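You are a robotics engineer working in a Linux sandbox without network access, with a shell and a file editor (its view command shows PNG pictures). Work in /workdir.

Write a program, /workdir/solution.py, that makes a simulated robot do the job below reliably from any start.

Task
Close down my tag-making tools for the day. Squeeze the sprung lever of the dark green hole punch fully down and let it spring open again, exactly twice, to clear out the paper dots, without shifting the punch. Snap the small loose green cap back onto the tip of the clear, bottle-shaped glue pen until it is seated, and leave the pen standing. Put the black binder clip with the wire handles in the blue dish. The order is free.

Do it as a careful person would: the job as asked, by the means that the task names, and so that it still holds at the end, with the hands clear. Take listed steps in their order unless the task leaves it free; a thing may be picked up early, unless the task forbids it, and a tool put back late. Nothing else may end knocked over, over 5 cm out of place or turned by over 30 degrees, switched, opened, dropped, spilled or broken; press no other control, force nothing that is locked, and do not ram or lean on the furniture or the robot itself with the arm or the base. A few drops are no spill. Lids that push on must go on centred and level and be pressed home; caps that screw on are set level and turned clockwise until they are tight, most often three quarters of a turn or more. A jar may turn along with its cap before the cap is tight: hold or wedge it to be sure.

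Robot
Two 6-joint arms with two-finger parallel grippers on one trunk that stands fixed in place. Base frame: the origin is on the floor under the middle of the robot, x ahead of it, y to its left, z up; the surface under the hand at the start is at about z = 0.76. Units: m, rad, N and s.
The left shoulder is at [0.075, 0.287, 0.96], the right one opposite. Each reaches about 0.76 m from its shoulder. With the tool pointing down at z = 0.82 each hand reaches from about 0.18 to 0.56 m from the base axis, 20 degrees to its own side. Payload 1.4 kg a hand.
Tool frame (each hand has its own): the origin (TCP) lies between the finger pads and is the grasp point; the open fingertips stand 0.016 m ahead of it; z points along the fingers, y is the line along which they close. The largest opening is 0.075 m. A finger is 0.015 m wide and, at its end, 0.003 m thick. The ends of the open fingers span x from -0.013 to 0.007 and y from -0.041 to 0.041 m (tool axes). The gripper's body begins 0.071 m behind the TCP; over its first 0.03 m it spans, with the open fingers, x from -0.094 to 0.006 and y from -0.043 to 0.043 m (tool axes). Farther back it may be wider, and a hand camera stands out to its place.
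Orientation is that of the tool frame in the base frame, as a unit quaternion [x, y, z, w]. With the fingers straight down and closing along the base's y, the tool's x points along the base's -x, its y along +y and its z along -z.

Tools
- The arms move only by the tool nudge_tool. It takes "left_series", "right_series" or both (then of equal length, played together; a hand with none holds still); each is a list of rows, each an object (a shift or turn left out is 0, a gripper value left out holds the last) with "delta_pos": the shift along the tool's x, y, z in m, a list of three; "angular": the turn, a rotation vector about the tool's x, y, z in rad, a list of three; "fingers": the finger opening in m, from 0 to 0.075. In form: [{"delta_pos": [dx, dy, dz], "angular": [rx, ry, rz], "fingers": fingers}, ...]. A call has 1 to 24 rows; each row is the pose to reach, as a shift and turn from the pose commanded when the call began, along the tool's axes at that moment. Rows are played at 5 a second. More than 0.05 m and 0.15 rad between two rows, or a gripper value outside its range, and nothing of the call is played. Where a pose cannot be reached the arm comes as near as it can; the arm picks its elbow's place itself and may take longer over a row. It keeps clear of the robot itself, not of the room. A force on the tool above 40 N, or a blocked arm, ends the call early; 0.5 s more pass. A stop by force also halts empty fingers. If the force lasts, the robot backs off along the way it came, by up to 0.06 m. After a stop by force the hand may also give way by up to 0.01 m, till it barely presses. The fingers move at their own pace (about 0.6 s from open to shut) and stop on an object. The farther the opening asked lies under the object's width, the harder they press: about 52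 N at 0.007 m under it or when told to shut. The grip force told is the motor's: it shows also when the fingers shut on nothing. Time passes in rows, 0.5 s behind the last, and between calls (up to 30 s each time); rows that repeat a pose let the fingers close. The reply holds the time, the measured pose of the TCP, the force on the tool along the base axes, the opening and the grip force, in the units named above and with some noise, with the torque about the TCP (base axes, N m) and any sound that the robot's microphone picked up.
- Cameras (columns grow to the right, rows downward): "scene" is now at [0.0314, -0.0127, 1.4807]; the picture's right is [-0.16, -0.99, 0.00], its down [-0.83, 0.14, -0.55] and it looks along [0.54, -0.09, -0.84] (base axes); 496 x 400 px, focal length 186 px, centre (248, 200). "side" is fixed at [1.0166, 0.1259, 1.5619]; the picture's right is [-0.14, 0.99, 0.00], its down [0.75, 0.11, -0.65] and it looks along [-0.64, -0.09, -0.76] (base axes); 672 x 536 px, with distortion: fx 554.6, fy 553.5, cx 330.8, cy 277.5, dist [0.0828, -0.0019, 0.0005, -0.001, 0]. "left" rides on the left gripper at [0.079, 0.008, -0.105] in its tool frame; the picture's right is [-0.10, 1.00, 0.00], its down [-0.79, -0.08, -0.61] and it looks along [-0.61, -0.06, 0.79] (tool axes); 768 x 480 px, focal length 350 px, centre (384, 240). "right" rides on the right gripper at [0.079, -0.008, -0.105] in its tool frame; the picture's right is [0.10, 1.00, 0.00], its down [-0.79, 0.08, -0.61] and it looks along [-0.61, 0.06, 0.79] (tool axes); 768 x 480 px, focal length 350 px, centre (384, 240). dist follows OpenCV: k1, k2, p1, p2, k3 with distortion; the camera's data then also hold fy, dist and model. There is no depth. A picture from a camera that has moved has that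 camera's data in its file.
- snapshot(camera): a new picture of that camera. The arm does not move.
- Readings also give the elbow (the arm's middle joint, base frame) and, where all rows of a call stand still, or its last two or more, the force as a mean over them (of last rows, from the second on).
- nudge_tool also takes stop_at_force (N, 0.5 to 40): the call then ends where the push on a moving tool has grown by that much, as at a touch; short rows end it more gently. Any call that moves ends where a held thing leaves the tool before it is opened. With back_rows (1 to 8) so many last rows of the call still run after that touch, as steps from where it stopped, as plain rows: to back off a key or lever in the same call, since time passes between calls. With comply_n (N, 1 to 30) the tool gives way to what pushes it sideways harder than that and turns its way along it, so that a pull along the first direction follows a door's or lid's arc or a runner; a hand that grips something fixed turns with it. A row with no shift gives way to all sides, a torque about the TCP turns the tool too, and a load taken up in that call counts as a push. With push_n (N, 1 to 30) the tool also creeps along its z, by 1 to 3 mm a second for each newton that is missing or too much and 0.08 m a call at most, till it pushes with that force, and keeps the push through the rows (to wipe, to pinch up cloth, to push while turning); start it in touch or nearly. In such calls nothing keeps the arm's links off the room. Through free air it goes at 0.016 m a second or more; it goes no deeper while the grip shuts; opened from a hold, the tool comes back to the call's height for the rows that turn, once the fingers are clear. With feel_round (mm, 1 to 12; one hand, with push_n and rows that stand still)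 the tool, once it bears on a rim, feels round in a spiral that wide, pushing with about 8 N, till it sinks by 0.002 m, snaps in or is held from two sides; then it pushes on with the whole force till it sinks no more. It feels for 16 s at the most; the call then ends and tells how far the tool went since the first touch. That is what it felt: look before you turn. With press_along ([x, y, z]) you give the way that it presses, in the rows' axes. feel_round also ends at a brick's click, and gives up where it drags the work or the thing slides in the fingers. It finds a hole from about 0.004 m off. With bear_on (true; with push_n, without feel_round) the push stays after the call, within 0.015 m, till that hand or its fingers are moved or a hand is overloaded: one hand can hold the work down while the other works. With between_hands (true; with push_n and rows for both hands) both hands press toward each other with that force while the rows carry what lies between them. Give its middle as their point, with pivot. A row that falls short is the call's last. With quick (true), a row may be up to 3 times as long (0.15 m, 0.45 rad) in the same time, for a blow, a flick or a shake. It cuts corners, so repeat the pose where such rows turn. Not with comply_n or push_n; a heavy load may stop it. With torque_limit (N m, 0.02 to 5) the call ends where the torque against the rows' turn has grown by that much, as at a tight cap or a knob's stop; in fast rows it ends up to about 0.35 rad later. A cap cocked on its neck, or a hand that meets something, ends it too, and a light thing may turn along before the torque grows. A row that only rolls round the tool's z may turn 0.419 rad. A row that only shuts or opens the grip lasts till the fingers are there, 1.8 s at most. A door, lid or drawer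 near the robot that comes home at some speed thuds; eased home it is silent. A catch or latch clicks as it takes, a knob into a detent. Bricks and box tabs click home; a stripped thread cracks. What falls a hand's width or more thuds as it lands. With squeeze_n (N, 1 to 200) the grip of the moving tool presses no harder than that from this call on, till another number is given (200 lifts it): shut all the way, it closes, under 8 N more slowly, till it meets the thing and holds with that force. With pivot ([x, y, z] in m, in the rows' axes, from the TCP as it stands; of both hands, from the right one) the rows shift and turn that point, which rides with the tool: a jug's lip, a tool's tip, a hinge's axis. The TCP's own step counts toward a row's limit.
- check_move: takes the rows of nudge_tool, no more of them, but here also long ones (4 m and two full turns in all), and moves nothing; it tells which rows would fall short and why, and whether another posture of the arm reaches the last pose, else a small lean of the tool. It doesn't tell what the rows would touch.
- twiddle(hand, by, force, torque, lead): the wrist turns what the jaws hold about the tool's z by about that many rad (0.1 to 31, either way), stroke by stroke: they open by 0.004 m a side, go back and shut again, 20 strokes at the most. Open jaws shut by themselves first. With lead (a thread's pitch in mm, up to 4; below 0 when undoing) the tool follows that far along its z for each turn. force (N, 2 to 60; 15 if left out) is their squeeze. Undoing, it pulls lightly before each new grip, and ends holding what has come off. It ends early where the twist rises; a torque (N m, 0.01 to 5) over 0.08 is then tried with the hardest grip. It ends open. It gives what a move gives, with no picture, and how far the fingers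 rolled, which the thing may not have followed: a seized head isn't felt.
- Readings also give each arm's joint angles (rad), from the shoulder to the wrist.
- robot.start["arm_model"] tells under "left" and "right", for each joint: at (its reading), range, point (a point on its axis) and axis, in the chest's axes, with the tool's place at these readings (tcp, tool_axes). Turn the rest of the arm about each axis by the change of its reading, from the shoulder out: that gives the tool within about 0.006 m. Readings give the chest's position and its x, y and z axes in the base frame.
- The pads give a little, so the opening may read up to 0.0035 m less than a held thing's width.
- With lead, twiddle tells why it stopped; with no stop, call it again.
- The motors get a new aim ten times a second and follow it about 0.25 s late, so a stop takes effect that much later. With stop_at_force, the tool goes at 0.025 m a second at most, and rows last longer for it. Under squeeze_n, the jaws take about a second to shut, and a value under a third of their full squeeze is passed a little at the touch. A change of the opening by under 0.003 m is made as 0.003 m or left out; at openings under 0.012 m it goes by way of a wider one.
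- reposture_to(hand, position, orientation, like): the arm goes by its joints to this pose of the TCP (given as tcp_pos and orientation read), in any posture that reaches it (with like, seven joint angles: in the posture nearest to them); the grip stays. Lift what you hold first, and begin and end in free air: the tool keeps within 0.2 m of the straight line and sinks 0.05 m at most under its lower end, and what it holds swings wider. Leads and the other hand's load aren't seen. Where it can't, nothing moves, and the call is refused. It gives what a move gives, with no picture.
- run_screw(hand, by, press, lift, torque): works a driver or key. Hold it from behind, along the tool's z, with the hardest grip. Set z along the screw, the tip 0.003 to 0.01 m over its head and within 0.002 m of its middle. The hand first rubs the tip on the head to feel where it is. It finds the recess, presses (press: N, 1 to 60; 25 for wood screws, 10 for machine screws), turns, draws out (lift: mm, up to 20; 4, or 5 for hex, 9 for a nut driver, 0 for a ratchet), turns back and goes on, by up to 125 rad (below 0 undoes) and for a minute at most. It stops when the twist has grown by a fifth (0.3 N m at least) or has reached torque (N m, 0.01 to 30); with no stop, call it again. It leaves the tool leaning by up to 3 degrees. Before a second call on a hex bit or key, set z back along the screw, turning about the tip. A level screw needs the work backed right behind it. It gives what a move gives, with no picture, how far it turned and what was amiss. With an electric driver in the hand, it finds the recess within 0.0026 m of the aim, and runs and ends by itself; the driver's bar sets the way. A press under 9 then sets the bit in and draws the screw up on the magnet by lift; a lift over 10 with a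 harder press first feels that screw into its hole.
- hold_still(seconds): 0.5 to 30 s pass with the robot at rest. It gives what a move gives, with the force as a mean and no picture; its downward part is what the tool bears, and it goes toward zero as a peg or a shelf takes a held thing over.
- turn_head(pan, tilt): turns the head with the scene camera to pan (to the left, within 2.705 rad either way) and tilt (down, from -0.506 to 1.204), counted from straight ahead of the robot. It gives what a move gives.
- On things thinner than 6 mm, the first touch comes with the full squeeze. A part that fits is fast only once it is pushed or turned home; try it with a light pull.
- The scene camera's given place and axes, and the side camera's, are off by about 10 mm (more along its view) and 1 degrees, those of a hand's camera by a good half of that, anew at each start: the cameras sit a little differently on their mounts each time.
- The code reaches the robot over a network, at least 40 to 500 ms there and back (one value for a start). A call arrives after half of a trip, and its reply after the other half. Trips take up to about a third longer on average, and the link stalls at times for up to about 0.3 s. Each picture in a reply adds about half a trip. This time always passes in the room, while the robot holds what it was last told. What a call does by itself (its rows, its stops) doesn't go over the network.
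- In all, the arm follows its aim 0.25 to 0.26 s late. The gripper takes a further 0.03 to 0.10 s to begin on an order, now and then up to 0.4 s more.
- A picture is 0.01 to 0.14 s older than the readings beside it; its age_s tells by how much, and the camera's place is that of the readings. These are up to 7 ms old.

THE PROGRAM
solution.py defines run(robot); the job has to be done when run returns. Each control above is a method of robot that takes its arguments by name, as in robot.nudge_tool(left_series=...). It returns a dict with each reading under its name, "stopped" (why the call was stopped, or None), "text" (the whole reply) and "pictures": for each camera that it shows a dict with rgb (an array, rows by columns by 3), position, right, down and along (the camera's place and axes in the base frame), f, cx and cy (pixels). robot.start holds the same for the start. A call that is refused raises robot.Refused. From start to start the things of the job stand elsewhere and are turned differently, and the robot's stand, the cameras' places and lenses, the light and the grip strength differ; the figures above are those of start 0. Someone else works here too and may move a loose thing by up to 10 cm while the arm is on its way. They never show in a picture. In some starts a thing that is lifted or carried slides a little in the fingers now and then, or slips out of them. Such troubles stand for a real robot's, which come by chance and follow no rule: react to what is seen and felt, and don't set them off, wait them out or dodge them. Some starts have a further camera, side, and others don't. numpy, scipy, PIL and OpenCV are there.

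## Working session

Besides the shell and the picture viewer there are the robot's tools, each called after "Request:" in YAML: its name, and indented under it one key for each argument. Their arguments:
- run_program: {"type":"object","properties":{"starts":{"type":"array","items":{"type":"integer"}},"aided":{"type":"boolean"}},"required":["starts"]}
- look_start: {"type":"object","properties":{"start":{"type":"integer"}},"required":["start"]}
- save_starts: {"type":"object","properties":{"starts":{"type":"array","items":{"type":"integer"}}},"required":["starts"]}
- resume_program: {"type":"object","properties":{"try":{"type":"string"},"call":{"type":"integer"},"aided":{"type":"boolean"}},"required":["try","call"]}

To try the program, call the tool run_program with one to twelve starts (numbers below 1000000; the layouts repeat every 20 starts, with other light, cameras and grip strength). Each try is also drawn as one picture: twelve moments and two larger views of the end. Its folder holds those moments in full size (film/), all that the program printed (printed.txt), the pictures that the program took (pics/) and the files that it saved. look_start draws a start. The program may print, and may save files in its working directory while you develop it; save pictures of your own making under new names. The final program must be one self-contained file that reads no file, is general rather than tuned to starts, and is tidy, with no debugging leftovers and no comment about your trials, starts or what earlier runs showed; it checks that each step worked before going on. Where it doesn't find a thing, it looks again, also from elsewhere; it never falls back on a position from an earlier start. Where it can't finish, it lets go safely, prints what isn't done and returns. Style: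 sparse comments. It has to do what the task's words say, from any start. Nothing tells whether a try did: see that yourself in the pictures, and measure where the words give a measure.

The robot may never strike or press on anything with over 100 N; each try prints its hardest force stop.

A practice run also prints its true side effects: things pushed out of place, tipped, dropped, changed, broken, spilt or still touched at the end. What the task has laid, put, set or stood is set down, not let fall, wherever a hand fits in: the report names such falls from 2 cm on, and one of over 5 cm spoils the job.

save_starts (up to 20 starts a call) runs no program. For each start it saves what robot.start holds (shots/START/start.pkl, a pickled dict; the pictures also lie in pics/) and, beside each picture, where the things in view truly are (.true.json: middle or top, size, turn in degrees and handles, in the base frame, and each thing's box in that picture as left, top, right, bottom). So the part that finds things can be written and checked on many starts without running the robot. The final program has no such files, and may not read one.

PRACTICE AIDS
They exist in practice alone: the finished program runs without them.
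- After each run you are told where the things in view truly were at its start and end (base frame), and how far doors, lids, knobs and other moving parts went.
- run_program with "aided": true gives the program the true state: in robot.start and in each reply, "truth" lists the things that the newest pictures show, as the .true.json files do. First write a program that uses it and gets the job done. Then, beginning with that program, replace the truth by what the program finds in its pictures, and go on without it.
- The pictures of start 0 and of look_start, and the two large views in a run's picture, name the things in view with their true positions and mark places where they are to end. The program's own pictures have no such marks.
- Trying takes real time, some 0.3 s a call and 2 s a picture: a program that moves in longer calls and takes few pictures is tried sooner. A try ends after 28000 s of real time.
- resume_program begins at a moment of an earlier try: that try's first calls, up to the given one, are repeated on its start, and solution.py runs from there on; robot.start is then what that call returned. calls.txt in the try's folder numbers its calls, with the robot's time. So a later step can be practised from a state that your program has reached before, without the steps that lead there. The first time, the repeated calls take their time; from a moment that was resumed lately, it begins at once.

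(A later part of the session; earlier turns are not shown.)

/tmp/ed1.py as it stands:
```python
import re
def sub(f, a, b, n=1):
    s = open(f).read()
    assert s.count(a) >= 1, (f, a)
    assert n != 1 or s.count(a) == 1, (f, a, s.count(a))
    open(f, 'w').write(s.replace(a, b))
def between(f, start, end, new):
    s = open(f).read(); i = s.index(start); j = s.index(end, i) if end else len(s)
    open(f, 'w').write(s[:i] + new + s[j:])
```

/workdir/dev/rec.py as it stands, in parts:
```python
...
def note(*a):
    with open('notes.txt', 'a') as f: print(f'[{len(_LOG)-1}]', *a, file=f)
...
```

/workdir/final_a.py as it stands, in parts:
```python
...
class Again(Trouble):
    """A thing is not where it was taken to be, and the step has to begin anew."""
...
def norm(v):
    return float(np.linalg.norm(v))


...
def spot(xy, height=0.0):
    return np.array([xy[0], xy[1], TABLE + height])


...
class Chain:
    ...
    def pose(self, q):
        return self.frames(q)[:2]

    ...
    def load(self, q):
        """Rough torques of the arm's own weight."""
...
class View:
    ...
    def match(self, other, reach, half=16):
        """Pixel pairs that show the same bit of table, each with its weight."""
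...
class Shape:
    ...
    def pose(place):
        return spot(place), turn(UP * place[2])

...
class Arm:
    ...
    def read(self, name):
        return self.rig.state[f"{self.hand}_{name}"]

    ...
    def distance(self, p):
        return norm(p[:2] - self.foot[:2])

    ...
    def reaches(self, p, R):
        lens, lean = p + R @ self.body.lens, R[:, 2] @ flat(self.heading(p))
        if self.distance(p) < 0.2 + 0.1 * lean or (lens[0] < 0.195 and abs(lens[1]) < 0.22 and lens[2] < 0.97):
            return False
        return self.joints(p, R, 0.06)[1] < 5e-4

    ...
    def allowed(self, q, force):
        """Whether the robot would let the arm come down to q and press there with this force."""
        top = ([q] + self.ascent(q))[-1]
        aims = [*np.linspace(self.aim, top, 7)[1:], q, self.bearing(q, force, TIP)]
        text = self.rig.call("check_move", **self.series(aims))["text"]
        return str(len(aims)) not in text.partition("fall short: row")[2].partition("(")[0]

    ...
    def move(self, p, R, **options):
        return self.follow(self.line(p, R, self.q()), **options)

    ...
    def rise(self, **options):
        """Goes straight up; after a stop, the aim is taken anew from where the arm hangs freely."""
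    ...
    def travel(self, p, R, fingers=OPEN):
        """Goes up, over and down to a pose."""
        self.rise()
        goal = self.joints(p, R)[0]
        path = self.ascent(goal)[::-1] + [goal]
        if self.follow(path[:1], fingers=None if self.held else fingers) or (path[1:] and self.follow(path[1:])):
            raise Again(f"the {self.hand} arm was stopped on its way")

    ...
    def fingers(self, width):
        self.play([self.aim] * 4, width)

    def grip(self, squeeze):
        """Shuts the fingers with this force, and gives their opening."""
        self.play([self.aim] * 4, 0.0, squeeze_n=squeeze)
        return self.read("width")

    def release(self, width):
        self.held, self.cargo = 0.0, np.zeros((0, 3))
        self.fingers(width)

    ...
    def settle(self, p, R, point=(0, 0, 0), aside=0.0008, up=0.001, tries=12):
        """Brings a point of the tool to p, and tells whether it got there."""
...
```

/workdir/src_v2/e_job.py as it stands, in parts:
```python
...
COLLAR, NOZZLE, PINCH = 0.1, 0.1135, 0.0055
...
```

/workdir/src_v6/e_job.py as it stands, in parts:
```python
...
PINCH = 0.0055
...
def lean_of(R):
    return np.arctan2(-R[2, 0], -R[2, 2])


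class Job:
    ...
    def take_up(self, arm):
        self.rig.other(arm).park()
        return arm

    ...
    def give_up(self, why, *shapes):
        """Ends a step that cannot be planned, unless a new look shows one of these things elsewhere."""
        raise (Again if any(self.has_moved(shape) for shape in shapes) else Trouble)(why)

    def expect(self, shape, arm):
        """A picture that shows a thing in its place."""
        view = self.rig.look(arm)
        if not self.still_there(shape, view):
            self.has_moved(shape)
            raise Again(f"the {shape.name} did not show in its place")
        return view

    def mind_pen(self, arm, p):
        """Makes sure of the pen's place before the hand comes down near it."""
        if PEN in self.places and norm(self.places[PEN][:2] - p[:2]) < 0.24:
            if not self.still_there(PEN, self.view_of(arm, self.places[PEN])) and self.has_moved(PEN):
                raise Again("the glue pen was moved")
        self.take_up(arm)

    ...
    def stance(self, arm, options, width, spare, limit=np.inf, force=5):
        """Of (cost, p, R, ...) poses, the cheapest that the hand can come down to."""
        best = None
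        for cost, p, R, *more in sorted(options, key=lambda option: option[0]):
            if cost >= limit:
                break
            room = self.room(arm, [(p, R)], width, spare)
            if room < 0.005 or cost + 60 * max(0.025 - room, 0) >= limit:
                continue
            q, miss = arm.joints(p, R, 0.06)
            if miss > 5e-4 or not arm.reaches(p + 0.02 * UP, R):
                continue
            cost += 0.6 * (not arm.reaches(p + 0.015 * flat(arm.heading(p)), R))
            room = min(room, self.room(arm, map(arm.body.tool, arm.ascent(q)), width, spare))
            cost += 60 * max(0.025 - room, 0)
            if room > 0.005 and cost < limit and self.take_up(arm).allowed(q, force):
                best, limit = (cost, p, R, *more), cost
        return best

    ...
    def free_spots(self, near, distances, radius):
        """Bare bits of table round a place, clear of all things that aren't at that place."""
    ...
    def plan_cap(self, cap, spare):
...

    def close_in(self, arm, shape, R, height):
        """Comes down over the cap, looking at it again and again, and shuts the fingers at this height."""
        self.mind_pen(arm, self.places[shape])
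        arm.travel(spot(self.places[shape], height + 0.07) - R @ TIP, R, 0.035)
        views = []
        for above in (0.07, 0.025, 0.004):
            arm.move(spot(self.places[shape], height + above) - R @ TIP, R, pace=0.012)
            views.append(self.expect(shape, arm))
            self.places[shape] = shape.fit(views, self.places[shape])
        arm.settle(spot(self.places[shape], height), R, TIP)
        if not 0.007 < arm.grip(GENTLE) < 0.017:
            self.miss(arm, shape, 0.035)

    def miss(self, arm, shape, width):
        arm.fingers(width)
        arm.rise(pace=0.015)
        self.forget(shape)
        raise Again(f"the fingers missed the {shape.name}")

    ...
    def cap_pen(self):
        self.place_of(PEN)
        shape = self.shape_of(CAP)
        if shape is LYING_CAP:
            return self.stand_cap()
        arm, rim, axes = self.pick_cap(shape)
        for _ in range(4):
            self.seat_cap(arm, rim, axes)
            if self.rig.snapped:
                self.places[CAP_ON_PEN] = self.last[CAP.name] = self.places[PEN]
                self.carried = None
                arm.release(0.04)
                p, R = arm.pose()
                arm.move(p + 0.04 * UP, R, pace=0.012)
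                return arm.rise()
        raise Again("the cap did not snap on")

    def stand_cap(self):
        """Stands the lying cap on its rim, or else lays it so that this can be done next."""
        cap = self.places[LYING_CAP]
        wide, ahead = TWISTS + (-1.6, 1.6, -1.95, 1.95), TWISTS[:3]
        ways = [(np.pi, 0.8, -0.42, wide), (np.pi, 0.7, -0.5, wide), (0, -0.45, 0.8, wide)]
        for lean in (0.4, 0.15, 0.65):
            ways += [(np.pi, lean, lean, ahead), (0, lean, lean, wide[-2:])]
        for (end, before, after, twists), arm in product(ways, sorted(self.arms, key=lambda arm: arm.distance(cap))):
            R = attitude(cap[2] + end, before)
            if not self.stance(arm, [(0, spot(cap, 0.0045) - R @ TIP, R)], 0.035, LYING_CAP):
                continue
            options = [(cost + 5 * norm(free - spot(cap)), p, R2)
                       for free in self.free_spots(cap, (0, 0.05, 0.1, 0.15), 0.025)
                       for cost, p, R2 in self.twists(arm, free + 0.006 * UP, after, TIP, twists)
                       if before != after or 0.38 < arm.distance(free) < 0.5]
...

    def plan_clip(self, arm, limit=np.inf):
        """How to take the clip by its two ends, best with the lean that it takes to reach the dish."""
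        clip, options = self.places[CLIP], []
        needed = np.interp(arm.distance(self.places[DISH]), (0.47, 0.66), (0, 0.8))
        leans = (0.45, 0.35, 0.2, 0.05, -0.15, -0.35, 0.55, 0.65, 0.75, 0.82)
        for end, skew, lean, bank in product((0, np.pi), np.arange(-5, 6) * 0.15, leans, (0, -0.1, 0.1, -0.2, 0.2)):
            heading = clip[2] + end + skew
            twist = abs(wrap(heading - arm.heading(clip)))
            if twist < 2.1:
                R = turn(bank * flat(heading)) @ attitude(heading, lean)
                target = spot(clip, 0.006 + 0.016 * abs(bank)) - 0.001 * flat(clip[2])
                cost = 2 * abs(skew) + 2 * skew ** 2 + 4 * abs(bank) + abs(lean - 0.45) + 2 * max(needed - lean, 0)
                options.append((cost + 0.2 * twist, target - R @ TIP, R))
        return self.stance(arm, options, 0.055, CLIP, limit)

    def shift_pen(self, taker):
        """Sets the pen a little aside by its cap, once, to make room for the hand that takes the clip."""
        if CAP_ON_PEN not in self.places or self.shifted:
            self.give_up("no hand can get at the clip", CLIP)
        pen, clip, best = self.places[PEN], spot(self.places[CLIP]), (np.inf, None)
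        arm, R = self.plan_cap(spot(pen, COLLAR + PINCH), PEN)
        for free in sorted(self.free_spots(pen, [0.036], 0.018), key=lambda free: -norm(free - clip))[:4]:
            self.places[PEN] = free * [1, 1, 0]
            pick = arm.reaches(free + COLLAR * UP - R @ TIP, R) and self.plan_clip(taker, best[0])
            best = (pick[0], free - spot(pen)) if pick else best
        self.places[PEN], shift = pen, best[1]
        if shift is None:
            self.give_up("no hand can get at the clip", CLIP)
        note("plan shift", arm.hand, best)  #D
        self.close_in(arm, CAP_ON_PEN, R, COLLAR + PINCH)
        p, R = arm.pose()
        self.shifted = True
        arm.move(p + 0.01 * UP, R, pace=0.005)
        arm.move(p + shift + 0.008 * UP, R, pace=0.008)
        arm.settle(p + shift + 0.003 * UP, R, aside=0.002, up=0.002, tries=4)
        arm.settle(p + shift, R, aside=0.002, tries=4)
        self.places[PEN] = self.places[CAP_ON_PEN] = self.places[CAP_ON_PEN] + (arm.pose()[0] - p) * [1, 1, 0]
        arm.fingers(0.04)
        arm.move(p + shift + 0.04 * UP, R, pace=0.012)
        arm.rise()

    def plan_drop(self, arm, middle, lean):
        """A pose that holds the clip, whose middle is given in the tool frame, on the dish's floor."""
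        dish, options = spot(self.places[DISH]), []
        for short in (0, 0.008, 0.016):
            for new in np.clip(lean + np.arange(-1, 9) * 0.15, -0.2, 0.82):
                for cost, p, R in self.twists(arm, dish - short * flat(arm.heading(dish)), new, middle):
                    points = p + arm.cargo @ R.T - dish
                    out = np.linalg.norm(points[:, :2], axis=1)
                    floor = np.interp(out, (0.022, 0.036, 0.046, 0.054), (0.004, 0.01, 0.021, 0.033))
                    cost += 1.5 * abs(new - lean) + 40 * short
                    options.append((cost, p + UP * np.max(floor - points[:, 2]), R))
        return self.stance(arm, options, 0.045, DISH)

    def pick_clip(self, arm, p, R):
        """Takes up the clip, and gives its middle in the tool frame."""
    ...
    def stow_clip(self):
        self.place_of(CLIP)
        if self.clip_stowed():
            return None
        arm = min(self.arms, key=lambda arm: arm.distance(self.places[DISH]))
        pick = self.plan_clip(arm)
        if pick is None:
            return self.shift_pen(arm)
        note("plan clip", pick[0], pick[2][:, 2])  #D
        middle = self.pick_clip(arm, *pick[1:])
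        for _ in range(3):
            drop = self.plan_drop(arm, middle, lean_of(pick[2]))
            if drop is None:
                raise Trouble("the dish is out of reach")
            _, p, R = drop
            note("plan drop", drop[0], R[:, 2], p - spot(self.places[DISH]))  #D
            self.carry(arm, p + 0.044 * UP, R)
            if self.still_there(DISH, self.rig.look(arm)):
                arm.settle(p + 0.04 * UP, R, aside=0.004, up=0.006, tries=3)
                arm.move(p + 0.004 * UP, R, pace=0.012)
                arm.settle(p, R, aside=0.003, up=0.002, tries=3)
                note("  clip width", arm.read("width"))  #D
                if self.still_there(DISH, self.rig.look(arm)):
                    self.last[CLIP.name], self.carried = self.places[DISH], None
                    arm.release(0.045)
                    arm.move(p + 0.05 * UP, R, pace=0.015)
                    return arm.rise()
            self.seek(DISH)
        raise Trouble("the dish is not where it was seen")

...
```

```bash
cd /workdir && python3 - <<'E'
exec(open('/tmp/ed1.py').read())
f='src/e_job.py'
sub(f,'''    def close_in(self, arm, shape, R, height):
        """Comes down over the cap, looking at it again and again, and shuts the fingers at this height."""
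        self.mind_pen(arm, self.places[shape])
        arm.travel(spot(self.places[shape], height + 0.07) - R @ TIP, R, 0.035)
        views = []
        for above in (0.07, 0.025, 0.004):
            arm.move(spot(self.places[shape], height + above) - R @ TIP, R, pace=0.012)
            views.append(self.expect(shape, arm))
            self.places[shape] = shape.fit(views, self.places[shape])
        arm.settle(spot(self.places[shape], height), R, TIP)
        if not 0.007 < arm.grip(GENTLE) < 0.017:
            self.miss(arm, shape, 0.035)
''','''    def close_in(self, arm, shape, R, height, point=TIP, opening=0.035):
        """Comes down over the cap, looking at it again and again, and shuts the fingers at this height."""
        self.mind_pen(arm, self.places[shape])
        arm.travel(spot(self.places[shape], height + 0.07) - R @ point, R, opening)
        views = []
        for above in (0.07, 0.025, 0.004):
            arm.move(spot(self.places[shape], height + above) - R @ point, R, pace=0.012)
            views.append(self.expect(shape, arm))
            self.places[shape] = shape.fit(views, self.places[shape])
        arm.settle(spot(self.places[shape], height), R, point)
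        if not 0.007 < arm.grip(GENTLE) < opening - 0.018:
            self.miss(arm, shape, opening)
''')
sub(f,'"""Sets the pen a little aside by its cap, once,','"""Sets the pen a little aside by its collar, once,')
sub(f,'''        self.close_in(arm, CAP_ON_PEN, R, COLLAR + PINCH)
        p, R = arm.pose()
''','''        self.close_in(arm, CAP_ON_PEN, R, COLLAR - 0.005, 0.8 * TOE + 0.2 * TIP, 0.048)
        note("  collar", arm.read("width"), ((arm.pose(TOE)[0] - spot(self.places[CAP_ON_PEN])) * 1000).round(1))  #D
        p, R = arm.pose()
''')
sub(f,'''        arm.fingers(0.04)
        arm.move(p + shift + 0.04 * UP''','''        arm.fingers(0.048)
        arm.move(p + shift + 0.04 * UP''')
E
./build.sh dev/rec.py; cat dev/caponly.py; cat > dev/shiftonly.py <<'E'


Job.punched = lambda s: True
E
./build.sh dev/rec.py dev/shiftonly.py
```

```text
Job.clip_stowed = lambda s: True
Job.punched = lambda s: True
```

Request:
run_program:
  starts: [210,30,70,90]
  aided: true

```text
start 210: the program ran to its end; ended at 498 s after 322 calls; force stops 0; side effects: glue pen tipped; glue pen was pushed out of place; picture: runs/043_start210/film.png
truly, at the start (base frame, m): punch lever middle [0.333, -0.191, 0.81], turned to -0.0 degrees (shut 0.0, open 22.0); glue pen middle [0.525, 0.03, 0.817], turned -136.0 degrees; binder clip middle [0.573, 0.057, 0.768], turned 51.0 degrees; blue sorting dish middle [0.595, 0.177, 0.776], turned -57.0 degrees; strip of white gauze middle [0.223, -0.477, 0.761], its own corners [[0.257, -0.412, 0.761], [0.16, -0.521, 0.76], [0.187, -0.544, 0.76], [0.283, -0.434, 0.762]], 96% lying open; rose-gold stapler middle [0.437, -0.382, 0.774], turned -32.0 degrees; staple magazine middle [0.444, -0.373, 0.774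], turned to -0.0 degrees (shut 0.0, open 4.0); pale yellow card middle [0.456, -0.495, 0.76], turned -141.0 degrees; art brush middle [0.35, -0.612, 0.765], turned -45.0 degrees; stapler arm middle [0.461, -0.359, 0.774], turned to -0.0 degrees (shut 0.0, open 7.0); cap of the glue pen middle [0.481, -0.014, 0.769], turned -135.0 degrees; brown kraft card middle [0.475, -0.388, 0.76], turned -101.0 degrees; cut-out tea card middle [0.488, -0.555, 0.764], turned -149.0 degrees; narrow dust flap of the white box middle [0.553, -0.515, 0.81], turned to -0.0 degrees (shut 155.0, open 0.0); one-hole punch middle [0.322, -0.18, 0.78], turned -135.0 degrees; open white scrap box middle [0.513, -0.565, 0.782], turned -139.0 degrees
truly, at the end (base frame, m): punch lever middle [0.333, -0.191, 0.81], turned to -0.0 degrees (shut 0.0, open 22.0); glue pen middle [0.418, 0.009, 0.774], turned 173.0 degrees; binder clip middle [0.589, 0.171, 0.772], turned 76.0 degrees; blue sorting dish middle [0.594, 0.177, 0.776], turned -57.0 degrees; strip of white gauze middle [0.223, -0.477, 0.761], its own corners [[0.257, -0.412, 0.761], [0.16, -0.521, 0.76], [0.187, -0.544, 0.76], [0.283, -0.434, 0.762]], 96% lying open; rose-gold stapler middle [0.437, -0.382, 0.774], turned -32.0 degrees; art brush middle [0.35, -0.612, 0.765], turned -45.0 degrees; staple magazine middle [0.444, -0.373, 0.774], turned to -0.0 degrees (shut 0.0, open 4.0); pale yellow card middle [0.456, -0.495, 0.76], turned -141.0 degrees; stapler arm middle [0.461, -0.359, 0.774], turned to -0.0 degrees (shut 0.0, open 7.0); brown kraft card middle [0.475, -0.388, 0.76], turned -101.0 degrees; cut-out tea card middle [0.488, -0.555, 0.764], turned -149.0 degrees; open white scrap box middle [0.513, -0.565, 0.782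], turned -139.0 degrees; narrow dust flap of the white box middle [0.553, -0.515, 0.81], turned to -0.0 degrees (shut 155.0, open 0.0); piece of inked corrugated board middle [0.55, -0.486, 0.762], turned -135.0 degrees; strip of peeled liner middle [0.546, -0.496, 0.764], turned -152.0 degrees
truly, parts that move: punch lever turns from 0 (shut) to 22 (open) degrees: -0 at the start, -0 to -0 on the way, -0 at the end; staple magazine turns from 0 (shut) to 4 (open) degrees: -0 at the start, -0 to -0 on the way, -0 at the end; stapler arm turns from 0 (shut) to 7 (open) degrees: -0 at the start, -0 to -0 on the way, -0 at the end; narrow dust flap of the white box turns from 155 (shut) to 0 (open) degrees: -0 at the start, -0 to -0 on the way, -0 at the end; barcode flap of the game carton turns from -5 (shut) to 150 (open) degrees: -0 at the start, -0 to -0 on the way, -0 at the end; blue side tab of the game carton turns from -5 (shut) to 150 (open) degrees: -0 at the start, -0 to -0 on the way, -0 at the end
Not done: capping the glue pen (the cap did not show in its place).

start 30: the program ran to its end; ended at 393 s after 231 calls; force stops 0; side effects: glue pen tipped; glue pen was pushed out of place; picture: runs/043_start30/film.png
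truly, at the start (base frame, m): punch lever middle [0.333, -0.191, 0.81], turned to -0.0 degrees (shut 0.0, open 22.0); glue pen middle [0.525, 0.03, 0.817], turned -136.0 degrees; binder clip middle [0.573, 0.057, 0.768], turned 51.0 degrees; blue sorting dish middle [0.595, 0.177, 0.776], turned -57.0 degrees; rose-gold stapler middle [0.437, -0.382, 0.774], turned -32.0 degrees; staple magazine middle [0.444, -0.373, 0.774], turned to -0.0 degrees (shut 0.0, open 4.0); pale yellow card middle [0.456, -0.495, 0.76], turned -141.0 degrees; art brush middle [0.35, -0.612, 0.765], turned -45.0 degrees; stapler arm middle [0.461, -0.359, 0.774], turned to -0.0 degrees (shut 0.0, open 7.0); brown kraft card middle [0.475, -0.388, 0.76], turned -101.0 degrees; cut-out tea card middle [0.488, -0.555, 0.764], turned -149.0 degrees; narrow dust flap of the white box middle [0.553, -0.515, 0.81], turned to -0.0 degrees (shut 155.0, open 0.0); one-hole punch middle [0.322, -0.18, 0.78], turned -135.0 degrees; open white scrap box middle [0.512, -0.565, 0.782], turned -139.0 degrees; cap of the glue pen middle [0.481, -0.014, 0.769], turned -135.0 degrees; piece of inked corrugated board middle [0.55, -0.486, 0.762], turned -135.0 degrees
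truly, at the end (base frame, m): punch lever middle [0.333, -0.191, 0.81], turned to -0.0 degrees (shut 0.0, open 22.0); glue pen middle [0.594, -0.013, 0.774], turned -116.0 degrees; binder clip middle [0.588, 0.179, 0.772], turned 76.0 degrees; blue sorting dish middle [0.595, 0.177, 0.776], turned -57.0 degrees; strip of white gauze middle [0.223, -0.477, 0.761], its own corners [[0.257, -0.412, 0.761], [0.16, -0.521, 0.76], [0.187, -0.544, 0.76], [0.283, -0.434, 0.762]], 96% lying open; rose-gold stapler middle [0.437, -0.382, 0.774], turned -32.0 degrees; art brush middle [0.35, -0.612, 0.765], turned -45.0 degrees; staple magazine middle [0.444, -0.373, 0.774], turned to -0.0 degrees (shut 0.0, open 4.0); pale yellow card middle [0.456, -0.495, 0.76], turned -141.0 degrees; stapler arm middle [0.461, -0.359, 0.774], turned to -0.0 degrees (shut 0.0, open 7.0); brown kraft card middle [0.475, -0.388, 0.76], turned -101.0 degrees; cut-out tea card middle [0.488, -0.555, 0.764], turned -149.0 degrees; open white scrap box middle [0.512, -0.565, 0.782], turned -139.0 degrees; narrow dust flap of the white box middle [0.553, -0.515, 0.81], turned to -0.0 degrees (shut 155.0, open 0.0); piece of inked corrugated board middle [0.55, -0.486, 0.762], turned -135.0 degrees; cut-out ticket card middle [0.525, -0.595, 0.764], turned -123.0 degrees
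truly, parts that move: punch lever turns from 0 (shut) to 22 (open) degrees: -0 at the start, -0 to -0 on the way, -0 at the end; staple magazine turns from 0 (shut) to 4 (open) degrees: -0 at the start, -0 to -0 on the way, -0 at the end; stapler arm turns from 0 (shut) to 7 (open) degrees: -0 at the start, -0 to -0 on the way, -0 at the end; narrow dust flap of the white box turns from 155 (shut) to 0 (open) degrees: -0 at the start, -0 to -0 on the way, -0 at the end; barcode flap of the game carton turns from -5 (shut) to 150 (open) degrees: -0 at the start, -0 to -0 on the way, -0 at the end; blue side tab of the game carton turns from -5 (shut) to 150 (open) degrees: -0 at the start, -0 to -0 on the way, -0 at the end
Not done: capping the glue pen (the cap is nowhere to be seen).

start 70: the program ran to its end; ended at 245 s after 181 calls; force stops 0; side effects: none; picture: runs/043_start70/film.png
truly, at the start (base frame, m): punch lever middle [0.333, -0.191, 0.81], turned to -0.0 degrees (shut 0.0, open 22.0); glue pen middle [0.525, 0.03, 0.817], turned -136.0 degrees; binder clip middle [0.573, 0.057, 0.768], turned 51.0 degrees; blue sorting dish middle [0.595, 0.177, 0.776], turned -57.0 degrees; one-hole punch middle [0.322, -0.18, 0.78], turned -135.0 degrees; cap of the glue pen middle [0.481, -0.014, 0.769], turned -135.0 degrees; stapler arm middle [0.461, -0.359, 0.774], turned to -0.0 degrees (shut 0.0, open 7.0); staple magazine middle [0.444, -0.373, 0.774], turned to -0.0 degrees (shut 0.0, open 4.0); rose-gold stapler middle [0.437, -0.382, 0.774], turned -32.0 degrees; cream hang card with a checked header middle [0.582, -0.235, 0.762], turned -130.0 degrees; plain white card middle [0.608, -0.244, 0.76], turned -142.0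 degrees; brown kraft card middle [0.475, -0.388, 0.76], turned -101.0 degrees; aged tan card middle [0.547, -0.356, 0.761], turned -180.0 degrees; blue side tab of the game carton middle [0.662, -0.139, 0.772], turned to -0.0 degrees (shut -5.0, open 150.0); strip of tape backing middle [0.555, -0.381, 0.762], its own corners [[0.557, -0.366, 0.763], [0.546, -0.392, 0.762], [0.552, -0.396, 0.762], [0.564, -0.368, 0.763]], 100% lying open; windmill postage stamp middle [0.658, -0.266, 0.762], turned -131.0 degrees
truly, at the end (base frame, m): punch lever middle [0.333, -0.191, 0.81], turned to -0.0 degrees (shut 0.0, open 22.0); glue pen middle [0.515, 0.009, 0.817], turned -122.0 degrees; binder clip middle [0.59, 0.178, 0.772], turned 78.0 degrees; blue sorting dish middle [0.595, 0.177, 0.776], turned -57.0 degrees; strip of white gauze middle [0.223, -0.477, 0.761], its own corners [[0.257, -0.412, 0.761], [0.16, -0.521, 0.76], [0.187, -0.544, 0.76], [0.283, -0.434, 0.762]], 96% lying open; rose-gold stapler middle [0.437, -0.382, 0.774], turned -32.0 degrees; art brush middle [0.35, -0.612, 0.765], turned -45.0 degrees; staple magazine middle [0.444, -0.373, 0.774], turned to -0.0 degrees (shut 0.0, open 4.0); pale yellow card middle [0.456, -0.495, 0.76], turned -141.0 degrees; stapler arm middle [0.461, -0.359, 0.774], turned to -0.0 degrees (shut 0.0, open 7.0); brown kraft card middle [0.475, -0.388, 0.76], turned -101.0 degrees; cut-out tea card middle [0.488, -0.555, 0.764], turned -149.0 degrees; open white scrap box middle [0.513, -0.565, 0.782], turned -139.0 degrees; narrow dust flap of the white box middle [0.553, -0.515, 0.81], turned to -0.0 degrees (shut 155.0, open 0.0); piece of inked corrugated board middle [0.55, -0.486, 0.762], turned -135.0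 degrees; cut-out ticket card middle [0.525, -0.595, 0.764], turned -123.0 degrees
truly, parts that move: punch lever turns from 0 (shut) to 22 (open) degrees: -0 at the start, -0 to -0 on the way, -0 at the end; stapler arm turns from 0 (shut) to 7 (open) degrees: -0 at the start, -0 to -0 on the way, -0 at the end; staple magazine turns from 0 (shut) to 4 (open) degrees: -0 at the start, -0 to -0 on the way, -0 at the end; blue side tab of the game carton turns from -5 (shut) to 150 (open) degrees: -0 at the start, -0 to -0 on the way, -0 at the end; narrow dust flap of the white box turns from 155 (shut) to 0 (open) degrees: -0 at the start, -0 to -0 on the way, -0 at the end; barcode flap of the game carton turns from -5 (shut) to 150 (open) degrees: -0 at the start, -0 to -0 on the way, -0 at the end

start 90: the program ran to its end; ended at 464 s after 303 calls; force stops 1, the hardest at 40 N; side effects: glue pen tipped; glue pen was pushed out of place; picture: runs/043_start90/film.png
truly, at the start (base frame, m): punch lever middle [0.333, -0.191, 0.81], turned to -0.0 degrees (shut 0.0, open 22.0); glue pen middle [0.525, 0.03, 0.817], turned -136.0 degrees; binder clip middle [0.573, 0.057, 0.768], turned 51.0 degrees; blue sorting dish middle [0.595, 0.177, 0.776], turned -57.0 degrees; strip of white gauze middle [0.223, -0.477, 0.761], its own corners [[0.257, -0.412, 0.761], [0.16, -0.521, 0.76], [0.187, -0.544, 0.76], [0.283, -0.434, 0.762]], 96% lying open; rose-gold stapler middle [0.437, -0.382, 0.774], turned -32.0 degrees; staple magazine middle [0.444, -0.373, 0.774], turned to -0.0 degrees (shut 0.0, open 4.0); stapler arm middle [0.461, -0.359, 0.774], turned to -0.0 degrees (shut 0.0, open 7.0); art brush middle [0.35, -0.612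, 0.765], turned -45.0 degrees; pale yellow card middle [0.456, -0.495, 0.76], turned -141.0 degrees; brown kraft card middle [0.475, -0.388, 0.76], turned -101.0 degrees; cap of the glue pen middle [0.481, -0.014, 0.769], turned -135.0 degrees; cut-out tea card middle [0.488, -0.555, 0.764], turned -149.0 degrees; narrow dust flap of the white box middle [0.553, -0.515, 0.81], turned to -0.0 degrees (shut 155.0, open 0.0); open white scrap box middle [0.512, -0.565, 0.782], turned -139.0 degrees; one-hole punch middle [0.322, -0.18, 0.78], turned -135.0 degrees
truly, at the end (base frame, m): punch lever middle [0.333, -0.191, 0.81], turned to -0.0 degrees (shut 0.0, open 22.0); glue pen middle [0.491, 0.066, 0.774], turned -105.0 degrees; binder clip middle [0.589, 0.177, 0.772], turned 76.0 degrees; blue sorting dish middle [0.595, 0.177, 0.776], turned -57.0 degrees; strip of white gauze middle [0.223, -0.477, 0.761], its own corners [[0.257, -0.412, 0.761], [0.16, -0.521, 0.76], [0.187, -0.544, 0.76], [0.283, -0.434, 0.762]], 96% lying open; art brush middle [0.35, -0.612, 0.765], turned -45.0 degrees; rose-gold stapler middle [0.437, -0.382, 0.774], turned -32.0 degrees; staple magazine middle [0.444, -0.373, 0.774], turned to -0.0 degrees (shut 0.0, open 4.0); pale yellow card middle [0.456, -0.495, 0.76], turned -141.0 degrees; stapler arm middle [0.461, -0.359, 0.774], turned to -0.0 degrees (shut 0.0, open 7.0); brown kraft card middle [0.475, -0.388, 0.76], turned -101.0 degrees; cut-out tea card middle [0.488, -0.555, 0.764], turned -149.0 degrees; open white scrap box middle [0.512, -0.565, 0.782], turned -139.0 degrees; narrow dust flap of the white box middle [0.553, -0.515, 0.81], turned to -0.0 degrees (shut 155.0, open 0.0); piece of inked corrugated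 board middle [0.55, -0.486, 0.762], turned -135.0 degrees; strip of peeled liner middle [0.545, -0.497, 0.764], turned -152.0 degrees
truly, parts that move: punch lever turns from 0 (shut) to 22 (open) degrees: -0 at the start, -0 to -0 on the way, -0 at the end; staple magazine turns from 0 (shut) to 4 (open) degrees: -0 at the start, -0 to -0 on the way, -0 at the end; stapler arm turns from 0 (shut) to 7 (open) degrees: -0 at the start, -0 to -0 on the way, -0 at the end; narrow dust flap of the white box turns from 155 (shut) to 0 (open) degrees: -0 at the start, -0 to -0 on the way, -0 at the end; barcode flap of the game carton turns from -5 (shut) to 150 (open) degrees: -0 at the start, -0 to -0 on the way, -0 at the end; blue side tab of the game carton turns from -5 (shut) to 150 (open) degrees: -0 at the start, -0 to -0 on the way, -0 at the end
Not done: capping the glue pen (the glue pen is nowhere to be seen).
```

```bash
cd /workdir && cat > dev/t61.py <<'E'
import pickle, sys, re, numpy as np
for d in sys.argv[1:]:
    d='runs/'+d
    N=open(d+'/notes.txt').read().splitlines()
    k=[int(re.match(r'\[(\d+)\]',l).group(1)) for l in N if 'plan shift' in l]
    print(d)
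    if not k: print('no shift'); continue
    k=k[0]
    L=pickle.load(open(d+'/log.pkl','rb'))
    notes={}
    for l in N:
        m=re.match(r'\[(\d+)\] (.*)',l)
        if m and 'TRUE' not in l: notes.setdefault(int(m.group(1)),[]).append(m.group(2).strip()[:70])
    for i in range(k+8,min(k+34,len(L))):
        n,kw,r=L[i]
        if 'left_tcp_pos' not in r: continue
        T={t['name']:t for t in r.get('truth',[])}
        f=lambda n:(T[n].get('centre') or T[n].get('middle')) if n in T else None
        print(i,n[:5],r['left_tcp_pos'],r['left_width'],r['left_force'],f('glue pen'),f('cap of the glue pen'),notes.get(i,''))
E
python3 dev/t61.py 043_start210 043_start30 043_start90 043_start70 | cut -c1-220
```

```text
runs/043_start210
107 nudge [0.528, 0.0363, 0.8778] 0.0479 [-0.1, 0.5, 2.0] [0.525, 0.03, 0.817] [0.525, 0.03, 0.87] 
109 nudge [0.5259, 0.0372, 0.867] 0.0479 [-0.7, -0.3, 1.3] [0.525, 0.03, 0.817] [0.525, 0.03, 0.87] 
110 nudge [0.5262, 0.0375, 0.8669] 0.0479 [-2.5, 1.1, -0.5] [0.525, 0.03, 0.817] [0.525, 0.03, 0.87] 
111 nudge [0.5257, 0.0377, 0.8674] 0.0479 [-4.3, 2.3, -1.9] [0.525, 0.03, 0.817] [0.525, 0.03, 0.87] 
112 nudge [0.5284, 0.0361, 0.8712] 0.0479 [4.1, -2.6, -0.2] [0.525, 0.03, 0.817] [0.525, 0.03, 0.87] 
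113 nudge [0.5272, 0.0367, 0.8662] 0.0479 [-10.2, 5.4, -0.6] [0.525, 0.03, 0.817] [0.525, 0.03, 0.87] 
114 nudge [0.5273, 0.0367, 0.8679] 0.0479 [3.3, -1.5, -0.4] [0.525, 0.03, 0.817] [0.525, 0.03, 0.87] ['settle 6 [-0.3  0.8  0.   1.  -1.9  1.4]']
115 nudge [0.5277, 0.0356, 0.8709] 0.0 [4.7, -3.1, 0.5] [0.458, 0.066, 0.774] [0.412, 0.092, 0.77] ["REPLY ['stopped in row 4 (left hand): the held thing left the tool; th"]
116 hold_ [0.5277, 0.0356, 0.8707] 0.0 [1.6, -0.8, 0.7] [0.458, 0.066, 0.774] [0.412, 0.092, 0.77] 
117 nudge [0.5274, 0.0357, 0.8708] 0.0479 [-4.6, 2.4, -1.8] [0.458, 0.066, 0.774] [0.412, 0.092, 0.77] 
118 nudge [0.5259, 0.0371, 0.9208] 0.0479 [-4.6, 2.3, -1.8] [0.458, 0.066, 0.774] [0.412, 0.092, 0.77] 
119 hold_ [0.5261, 0.0373, 0.921] 0.0479 [1.3, 0.2, -0.2] [0.458, 0.066, 0.774] [0.412, 0.092, 0.77] 
120 nudge [0.5251, 0.0378, 0.9286] 0.0479 [1.4, -0.8, -1.5] [0.458, 0.066, 0.774] [0.412, 0.092, 0.77] ['AGAIN the fingers missed the cap']
121 nudge [0.5221, 0.1445, 0.9309] 0.0749 [5.7, -1.7, 0.5] [0.458, 0.066, 0.774] [0.412, 0.092, 0.77] 
123 nudge [0.4648, 0.1031, 0.9318] 0.0749 [5.8, -1.9, 1.4] [0.458, 0.066, 0.774] [0.412, 0.092, 0.77] 
125 nudge [0.448, 0.0032, 0.9437] 0.0749 [2.1, -0.8, -1.1] [0.458, 0.066, 0.774] [0.412, 0.092, 0.77] 
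127 nudge [0.4889, 0.0935, 0.9311] 0.0749 [-5.4, 1.6, -1.0] [0.458, 0.066, 0.774] [0.412, 0.092, 0.77] 
129 nudge [0.4103, 0.093, 0.9325] 0.0749 [4.0, -1.4, 1.4] [0.458, 0.066, 0.774] [0.412, 0.092, 0.77] 
131 nudge [0.4465, 0.0018, 0.9319] 0.0749 [-6.3, 5.3, -2.6] [0.458, 0.066, 0.774] [0.412, 0.092, 0.77] 
runs/043_start30
117 nudge [0.5284, 0.0379, 0.8704] 0.048 [-0.8, 0.9, 1.4] [0.528, 0.03, 0.817] [0.528, 0.03, 0.87] 
119 nudge [0.5278, 0.038, 0.8665] 0.048 [-1.5, 1.0, 0.4] [0.528, 0.03, 0.817] [0.528, 0.03, 0.87] ['settle 1 [ 0.2 -0.3  0.2 -1.4 -1.2  2.6]']
120 nudge [0.5306, 0.0362, 0.8688] 0.0194 [-6.3, 1.5, 2.2] [0.531, 0.029, 0.817] [0.534, 0.027, 0.87] ['collar 0.0194 [ 1.6 -2.1 96.6]']
121 nudge [0.5293, 0.0371, 0.8717] 0.0 [9.7, -5.9, 1.7] [0.594, -0.013, 0.774] [0.641, -0.037, 0.77] ["REPLY ['heard: thud', 'stopped in row 4 (left hand): the held thing le"]
122 hold_ [0.5283, 0.038, 0.8696] 0.0 [2.3, -2.1, 0.2] [0.594, -0.013, 0.774] [0.641, -0.037, 0.77] 
123 nudge [0.5144, 0.0057, 0.8758] 0.0 [-1.2, 1.5, 0.4] [0.594, -0.013, 0.774] [0.641, -0.037, 0.77] 
124 nudge [0.5132, 0.0045, 0.8741] 0.0 [-3.5, 4.0, 0.1] [0.594, -0.013, 0.774] [0.641, -0.037, 0.77] ['settle 1 [ 0.6  0.2 -2.1 -3.3 -5.6 -3.7]']
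125 nudge [0.5136, 0.004, 0.8728] 0.0 [-2.1, 2.1, 2.0] [0.594, -0.013, 0.774] [0.641, -0.037, 0.77] 
126 nudge [0.5128, 0.0048, 0.8658] 0.0 [1.5, -0.8, 0.8] [0.594, -0.013, 0.774] [0.641, -0.037, 0.77] 
127 nudge [0.5129, 0.0048, 0.8669] 0.0 [0.4, -0.3, -1.1] [0.594, -0.013, 0.774] [0.641, -0.037, 0.77] 
128 nudge [0.5126, 0.005, 0.8671] 0.0 [-1.4, 2.3, -1.5] [0.594, -0.013, 0.774] [0.641, -0.037, 0.77] ['UNSETTLED [  0.8  -0.    1.8 -12.3 -13.8  -4.2]']
129 nudge [0.5136, 0.0049, 0.8676] 0.0482 [5.8, -2.4, -0.2] [0.594, -0.013, 0.774] [0.641, -0.037, 0.77] 
130 nudge [0.513, 0.0065, 0.9058] 0.0482 [0.5, -0.1, -2.0] [0.594, -0.013, 0.774] [0.641, -0.037, 0.77] 
131 nudge [0.5125, 0.0072, 0.9293] 0.0482 [-5.8, 3.3, -1.4] [0.594, -0.013, 0.774] [0.641, -0.037, 0.77] 
132 hold_ [0.5125, 0.0072, 0.9293] 0.0482 [-5.1, 4.9, -1.2] [0.594, -0.013, 0.774] [0.641, -0.037, 0.77] 
134 nudge [0.4501, 0.0367, 0.9235] 0.075 [0.7, -1.0, 0.5] [0.594, -0.013, 0.774] [0.641, -0.037, 0.77] 
136 nudge [0.4496, 0.0378, 0.924] 0.075 [-5.6, 3.3, -2.1] [0.594, -0.013, 0.774] [0.641, -0.037, 0.77] 
137 nudge [0.4872, 0.0947, 0.9249] 0.075 [-5.3, 1.6, -1.0] [0.594, -0.013, 0.774] [0.641, -0.037, 0.77] 
139 nudge [0.4861, 0.0944, 0.9243] 0.075 [-11.2, 5.7, -2.5] [0.594, -0.013, 0.774] [0.641, -0.037, 0.77] 
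140 nudge [0.4096, 0.0928, 0.9255] 0.075 [5.5, -1.9, 1.2] [0.594, -0.013, 0.774] [0.641, -0.037, 0.77] 
142 nudge [0.4094, 0.0925, 0.9289] 0.075 [-3.4, 3.1, -0.9] [0.594, -0.013, 0.774] [0.641, -0.037, 0.77] 
runs/043_start90
107 nudge [0.5265, 0.0387, 0.8722] 0.0481 [1.2, -0.4, 0.4] [0.527, 0.031, 0.817] [0.527, 0.031, 0.87] 
109 nudge [0.5281, 0.0372, 0.8724] 0.0481 [-1.3, 0.1, 0.2] [0.527, 0.031, 0.817] [0.527, 0.031, 0.87] 
110 nudge [0.528, 0.0371, 0.8702] 0.0481 [-6.6, 4.5, -0.9] [0.527, 0.031, 0.817] [0.527, 0.031, 0.87] ['settle 2 [ 0.1  0.1 -0.9  0.2  1.3 -0.2]']
111 nudge [0.5283, 0.0369, 0.8656] 0.0 [-6.7, 3.6, -1.4] [0.467, 0.072, 0.774] [0.422, 0.098, 0.77] ["REPLY ['stopped in row 1 (left hand): the held thing left the tool; th"]
112 hold_ [0.5278, 0.0372, 0.8658] 0.0 [-1.9, 1.9, -0.3] [0.467, 0.072, 0.774] [0.422, 0.098, 0.77] 
113 nudge [0.5276, 0.0374, 0.8677] 0.0478 [-4.6, 2.6, -2.1] [0.467, 0.072, 0.774] [0.422, 0.098, 0.77] 
114 nudge [0.5271, 0.0381, 0.9324] 0.0478 [3.5, -1.5, -1.1] [0.467, 0.072, 0.774] [0.422, 0.098, 0.77] 
115 hold_ [0.5271, 0.0381, 0.9324] 0.0478 [3.3, -0.9, -1.1] [0.467, 0.072, 0.774] [0.422, 0.098, 0.77] ['AGAIN the fingers missed the cap']
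116 nudge [0.5215, 0.1465, 0.9364] 0.0748 [5.1, -1.8, 0.2] [0.467, 0.072, 0.774] [0.422, 0.098, 0.77] 
118 nudge [0.4663, 0.1033, 0.9359] 0.0748 [-2.7, 1.8, -2.8] [0.467, 0.072, 0.774] [0.422, 0.098, 0.77] 
120 nudge [0.448, 0.0055, 0.9476] 0.0748 [-5.4, 5.8, -2.9] [0.467, 0.072, 0.774] [0.422, 0.098, 0.77] 
122 nudge [0.4885, 0.0934, 0.9366] 0.0748 [-7.2, 4.6, -2.4] [0.467, 0.072, 0.774] [0.422, 0.098, 0.77] 
124 nudge [0.411, 0.0934, 0.9363] 0.0748 [3.6, -2.1, 1.1] [0.467, 0.072, 0.774] [0.422, 0.098, 0.77] 
126 nudge [0.4471, 0.0023, 0.9374] 0.0748 [-5.8, 5.0, -2.0] [0.467, 0.072, 0.774] [0.422, 0.098, 0.77] 
128 nudge [0.2601, 0.13, 0.9963] 0.0748 [4.1, -2.0, 1.0] [0.467, 0.072, 0.774] [0.422, 0.098, 0.77] 
130 nudge [0.2429, 0.0398, 0.9594] 0.0748 [-0.9, 1.7, -1.0] [0.467, 0.072, 0.774] [0.422, 0.098, 0.77] 
132 nudge [0.3376, -0.0556, 0.9515] 0.0748 [-3.2, 3.5, -1.3] [0.467, 0.072, 0.774] [0.422, 0.098, 0.77] 
runs/043_start70
107 nudge [0.526, 0.039, 0.867] 0.048 [2.3, -1.9, -1.5] [0.527, 0.031, 0.817] [0.527, 0.031, 0.87] 
109 nudge [0.5286, 0.0377, 0.8714] 0.048 [-0.3, 1.0, -1.1] [0.527, 0.031, 0.817] [0.527, 0.031, 0.87] 
110 nudge [0.5294, 0.0372, 0.8686] 0.048 [-8.4, 4.5, -0.6] [0.527, 0.031, 0.817] [0.527, 0.031, 0.87] 
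111 nudge [0.5296, 0.0375, 0.8688] 0.048 [-1.9, 0.5, -0.2] [0.527, 0.031, 0.817] [0.527, 0.031, 0.87] 
112 nudge [0.5284, 0.0386, 0.8675] 0.048 [-0.6, 0.1, -0.3] [0.527, 0.031, 0.817] [0.527, 0.031, 0.87] 
113 nudge [0.529, 0.0381, 0.8677] 0.048 [0.7, -0.8, 1.1] [0.527, 0.031, 0.817] [0.527, 0.031, 0.87] 
114 nudge [0.5288, 0.0382, 0.8672] 0.048 [5.5, -2.8, 0.7] [0.527, 0.031, 0.817] [0.527, 0.031, 0.87] 
115 nudge [0.5288, 0.0382, 0.8672] 0.048 [2.5, -2.5, -0.2] [0.527, 0.031, 0.817] [0.527, 0.031, 0.87] 
116 nudge [0.5283, 0.0387, 0.8677] 0.048 [-2.7, 0.9, -1.0] [0.527, 0.031, 0.817] [0.527, 0.031, 0.87] ['settle 8 [ 0.6 -0.4  1.  -4.1 -6.8 -0.8]']
117 nudge [0.5297, 0.0379, 0.8703] 0.0202 [3.0, -1.1, 1.3] [0.528, 0.031, 0.817] [0.529, 0.031, 0.87] ['collar 0.0202 [-0.  -0.1 96. ]']
118 nudge [0.5289, 0.0374, 0.8795] 0.0106 [1.9, -0.2, -0.4] [0.527, 0.032, 0.817] [0.527, 0.032, 0.87] ["REPLY ['stopped in row 3 (left hand): the held thing left the tool; th"]
119 hold_ [0.5291, 0.0377, 0.8794] 0.0108 [0.5, 0.0, -0.4] [0.527, 0.032, 0.817] [0.527, 0.032, 0.87] 
120 nudge [0.5142, 0.009, 0.8797] 0.0108 [-4.3, 4.3, 0.2] [0.514, 0.007, 0.817] [0.513, 0.004, 0.87] 
121 nudge [0.5145, 0.007, 0.8795] 0.0108 [-4.8, 2.5, 1.4] [0.514, 0.005, 0.817] [0.514, 0.001, 0.87] 
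122 nudge [0.5152, 0.006, 0.8792] 0.0108 [-4.1, 2.0, 2.5] [0.515, 0.005, 0.817] [0.515, 0.0, 0.87] 
123 nudge [0.5157, 0.0054, 0.8791] 0.0108 [0.5, 1.6, 3.8] [0.515, 0.004, 0.817] [0.516, 0.0, 0.87] 
124 nudge [0.5165, 0.0038, 0.879] 0.0108 [-3.5, 2.9, 3.6] [0.516, 0.003, 0.817] [0.517, -0.002, 0.87] ['UNSETTLED [-3.5  3.4 -6.1 -0.6 14.8  0.5]']
125 nudge [0.5182, 0.0026, 0.8785] 0.0108 [0.3, 0.6, 6.3] [0.517, 0.003, 0.817] [0.518, -0.004, 0.87] 
126 nudge [0.5171, 0.0028, 0.8783] 0.0108 [-9.3, 6.2, 3.6] [0.516, 0.003, 0.817] [0.517, -0.004, 0.87] 
127 nudge [0.5176, 0.0032, 0.8785] 0.0108 [2.7, -1.6, 7.8] [0.516, 0.002, 0.817] [0.518, -0.004, 0.87] 
128 nudge [0.5172, 0.0031, 0.8785] 0.0108 [-4.6, 3.5, 4.8] [0.516, 0.003, 0.817] [0.517, -0.004, 0.87] ['UNSETTLED [-4.4  4.4 -8.6  2.  15.3  1.3]']
129 nudge [0.5051, 0.0099, 0.8614] 0.0478 [-4.0, 3.1, 1.1] [0.515, 0.009, 0.817] [0.514, 0.008, 0.87] 
130 nudge [0.5111, 0.0083, 0.9008] 0.0478 [-0.9, -0.4, -1.6] [0.515, 0.009, 0.817] [0.515, 0.009, 0.87] 
131 nudge [0.508, 0.0101, 0.9243] 0.0478 [11.3, -6.8, 2.1] [0.515, 0.009, 0.817] [0.515, 0.009, 0.87] 
132 hold_ [0.5078, 0.0104, 0.9259] 0.0478 [4.6, -3.3, 0.9] [0.515, 0.009, 0.817] [0.515, 0.009, 0.87] 
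```

```bash
cd /workdir && cp src_v6/e_job.py src/e_job.py && python3 - <<'E'
exec(open('/tmp/ed1.py').read())
f='src/e_job.py'
sub(f,'''        """Of (cost, p, R, ...) poses, the cheapest that the hand can come down to."""''',
'''        """Of (cost, p, R, ...) poses, the cheapest that the hand can come down to and press with this force."""''')
sub(f,'''            if room > 0.005 and cost < limit and self.take_up(arm).allowed(q, force):''',
'''            if room > 0.005 and cost < limit and (not force or self.take_up(arm).allowed(q, force)):''')
sub(f,'''                self.carried = None
                arm.release(0.04)
                p, R = arm.pose()
                arm.move(p + 0.04 * UP, R, pace=0.012)
                return arm.rise()
        raise Again("the cap did not snap on")
''','''                self.carried = None
                barred = CLIP in self.places and DISH in self.places and not self.plan_clip(force=0)
                return self.leave_pen(arm, self.plan_shift(arm, arm.pose()[1]) if barred else None)
        raise Again("the cap did not snap on")

    def leave_pen(self, arm, shift):
        """Lets go of the cap on the pen, after setting the pen aside by the shift, if there is one."""
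        p, R = arm.pose()
        if shift is not None:
            note("plan shift", arm.hand, shift)  #D
            self.shifted = True
            arm.move(p + 0.01 * UP, R, pace=0.005)
            arm.move(p + shift + 0.008 * UP, R, pace=0.008)
            arm.settle(p + shift + 0.003 * UP, R, aside=0.002, up=0.002, tries=4)
            arm.settle(p + shift, R, aside=0.002, tries=4)
            self.places[PEN] = self.places[CAP_ON_PEN] = self.places[CAP_ON_PEN] + (arm.pose()[0] - p) * [1, 1, 0]
        arm.release(0.04)
        p, R = arm.pose()
        arm.move(p + 0.04 * UP, R, pace=0.012)
        arm.rise()
''')
sub(f,'''    def plan_clip(self, arm, limit=np.inf):
        """How to take the clip by its two ends, best with the lean that it takes to reach the dish."""
        clip, options = self.places[CLIP], []
''','''    def plan_clip(self, limit=np.inf, force=5):
        """How to take the clip by its two ends, best with the lean that it takes to reach the dish."""
        clip, options = self.places[CLIP], []
        arm = min(self.arms, key=lambda arm: arm.distance(self.places[DISH]))
''')
sub(f,'''                options.append((cost + 0.2 * twist, target - R @ TIP, R))
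        return self.stance(arm, options, 0.055, CLIP, limit)
''','''                options.append((cost + 0.2 * twist, target - R @ TIP, R, arm))
        return self.stance(arm, options, 0.055, CLIP, limit, force)
''')
s=open(f).read()
a=s.index('    def shift_pen(self, taker):'); b=s.index('    def plan_drop(')
s=s[:a]+'''    def plan_shift(self, arm, R):
        """A small shift of the pen, the only one that it gets, to make room for taking the clip."""
        pen, clip, best = self.places[PEN], spot(self.places[CLIP]), (np.inf, None)
        spots = [] if self.shifted else self.free_spots(pen, [0.036], 0.018)
        for free in sorted(spots, key=lambda free: -norm(free - clip))[:4]:
            self.places[PEN] = free * [1, 1, 0]
            pick = arm.reaches(free + COLLAR * UP - R @ TIP, R) and self.plan_clip(best[0], force=0)
            best = (pick[0], free - spot(pen)) if pick else best
        self.places[PEN] = pen
        return best[1]

    def shift_pen(self):
        """Takes the capped pen out of the way of the hand that goes for the clip."""
        if CAP_ON_PEN in self.places:
            height = COLLAR + PINCH + 0.002  # fingertips that close on the collar tip the pen over
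            arm, R = self.plan_cap(spot(self.places[PEN], height), PEN)
            shift = self.plan_shift(arm, R)
            if shift is not None:
                self.close_in(arm, CAP_ON_PEN, R, height)
                return self.leave_pen(arm, shift)
        return self.give_up("no hand can get at the clip", CLIP)

'''+s[b:]
open(f,'w').write(s)
sub(f,'''        arm = min(self.arms, key=lambda arm: arm.distance(self.places[DISH]))
        pick = self.plan_clip(arm)
        if pick is None:
            return self.shift_pen(arm)
        note("plan clip", pick[0], pick[2][:, 2])  #D
        middle = self.pick_clip(arm, *pick[1:])
        for _ in range(3):
            drop = self.plan_drop(arm, middle, lean_of(pick[2]))
''','''        pick = self.plan_clip()
        if pick is None:
            return self.shift_pen()
        note("plan clip", pick[0], pick[2][:, 2])  #D
        _, p, R, arm = pick
        middle, lean = self.pick_clip(arm, p, R), lean_of(R)
        for _ in range(3):
            drop = self.plan_drop(arm, middle, lean)
''')
E
grep -n "plan_clip\|shift_pen\|plan_shift" src/*.py dev/*.py | grep -v "^dev/t"; ./build.sh dev/rec.py dev/shiftonly.py
python3 - <<'E'
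s=open('/workdir/dev/t61.py').read()
s=s.replace("range(k+8,min(k+34,len(L)))","range(k-2,min(k+12,len(L)))").replace("r['left_tcp_pos'],r['left_width'],r['left_force']","r[h+'_tcp_pos'],r[h+'_width'],r[h+'_force']").replace("    k=k[0]\n","    k=k[0]; h=[l for l in N if 'plan shift' in l][0].split()[3]\n")
open('/workdir/dev/t61.py','w').write(s)
E
```

```text
src/e_job.py:408:                barred = CLIP in self.places and DISH in self.places and not self.plan_clip(force=0)
src/e_job.py:409:                return self.leave_pen(arm, self.plan_shift(arm, arm.pose()[1]) if barred else None)
src/e_job.py:471:    def plan_clip(self, limit=np.inf, force=5):
src/e_job.py:487:    def plan_shift(self, arm, R):
src/e_job.py:493:            pick = arm.reaches(free + COLLAR * UP - R @ TIP, R) and self.plan_clip(best[0], force=0)
src/e_job.py:498:    def shift_pen(self):
src/e_job.py:503:            shift = self.plan_shift(arm, R)
src/e_job.py:561:        pick = self.plan_clip()
src/e_job.py:563:            return self.shift_pen()
```

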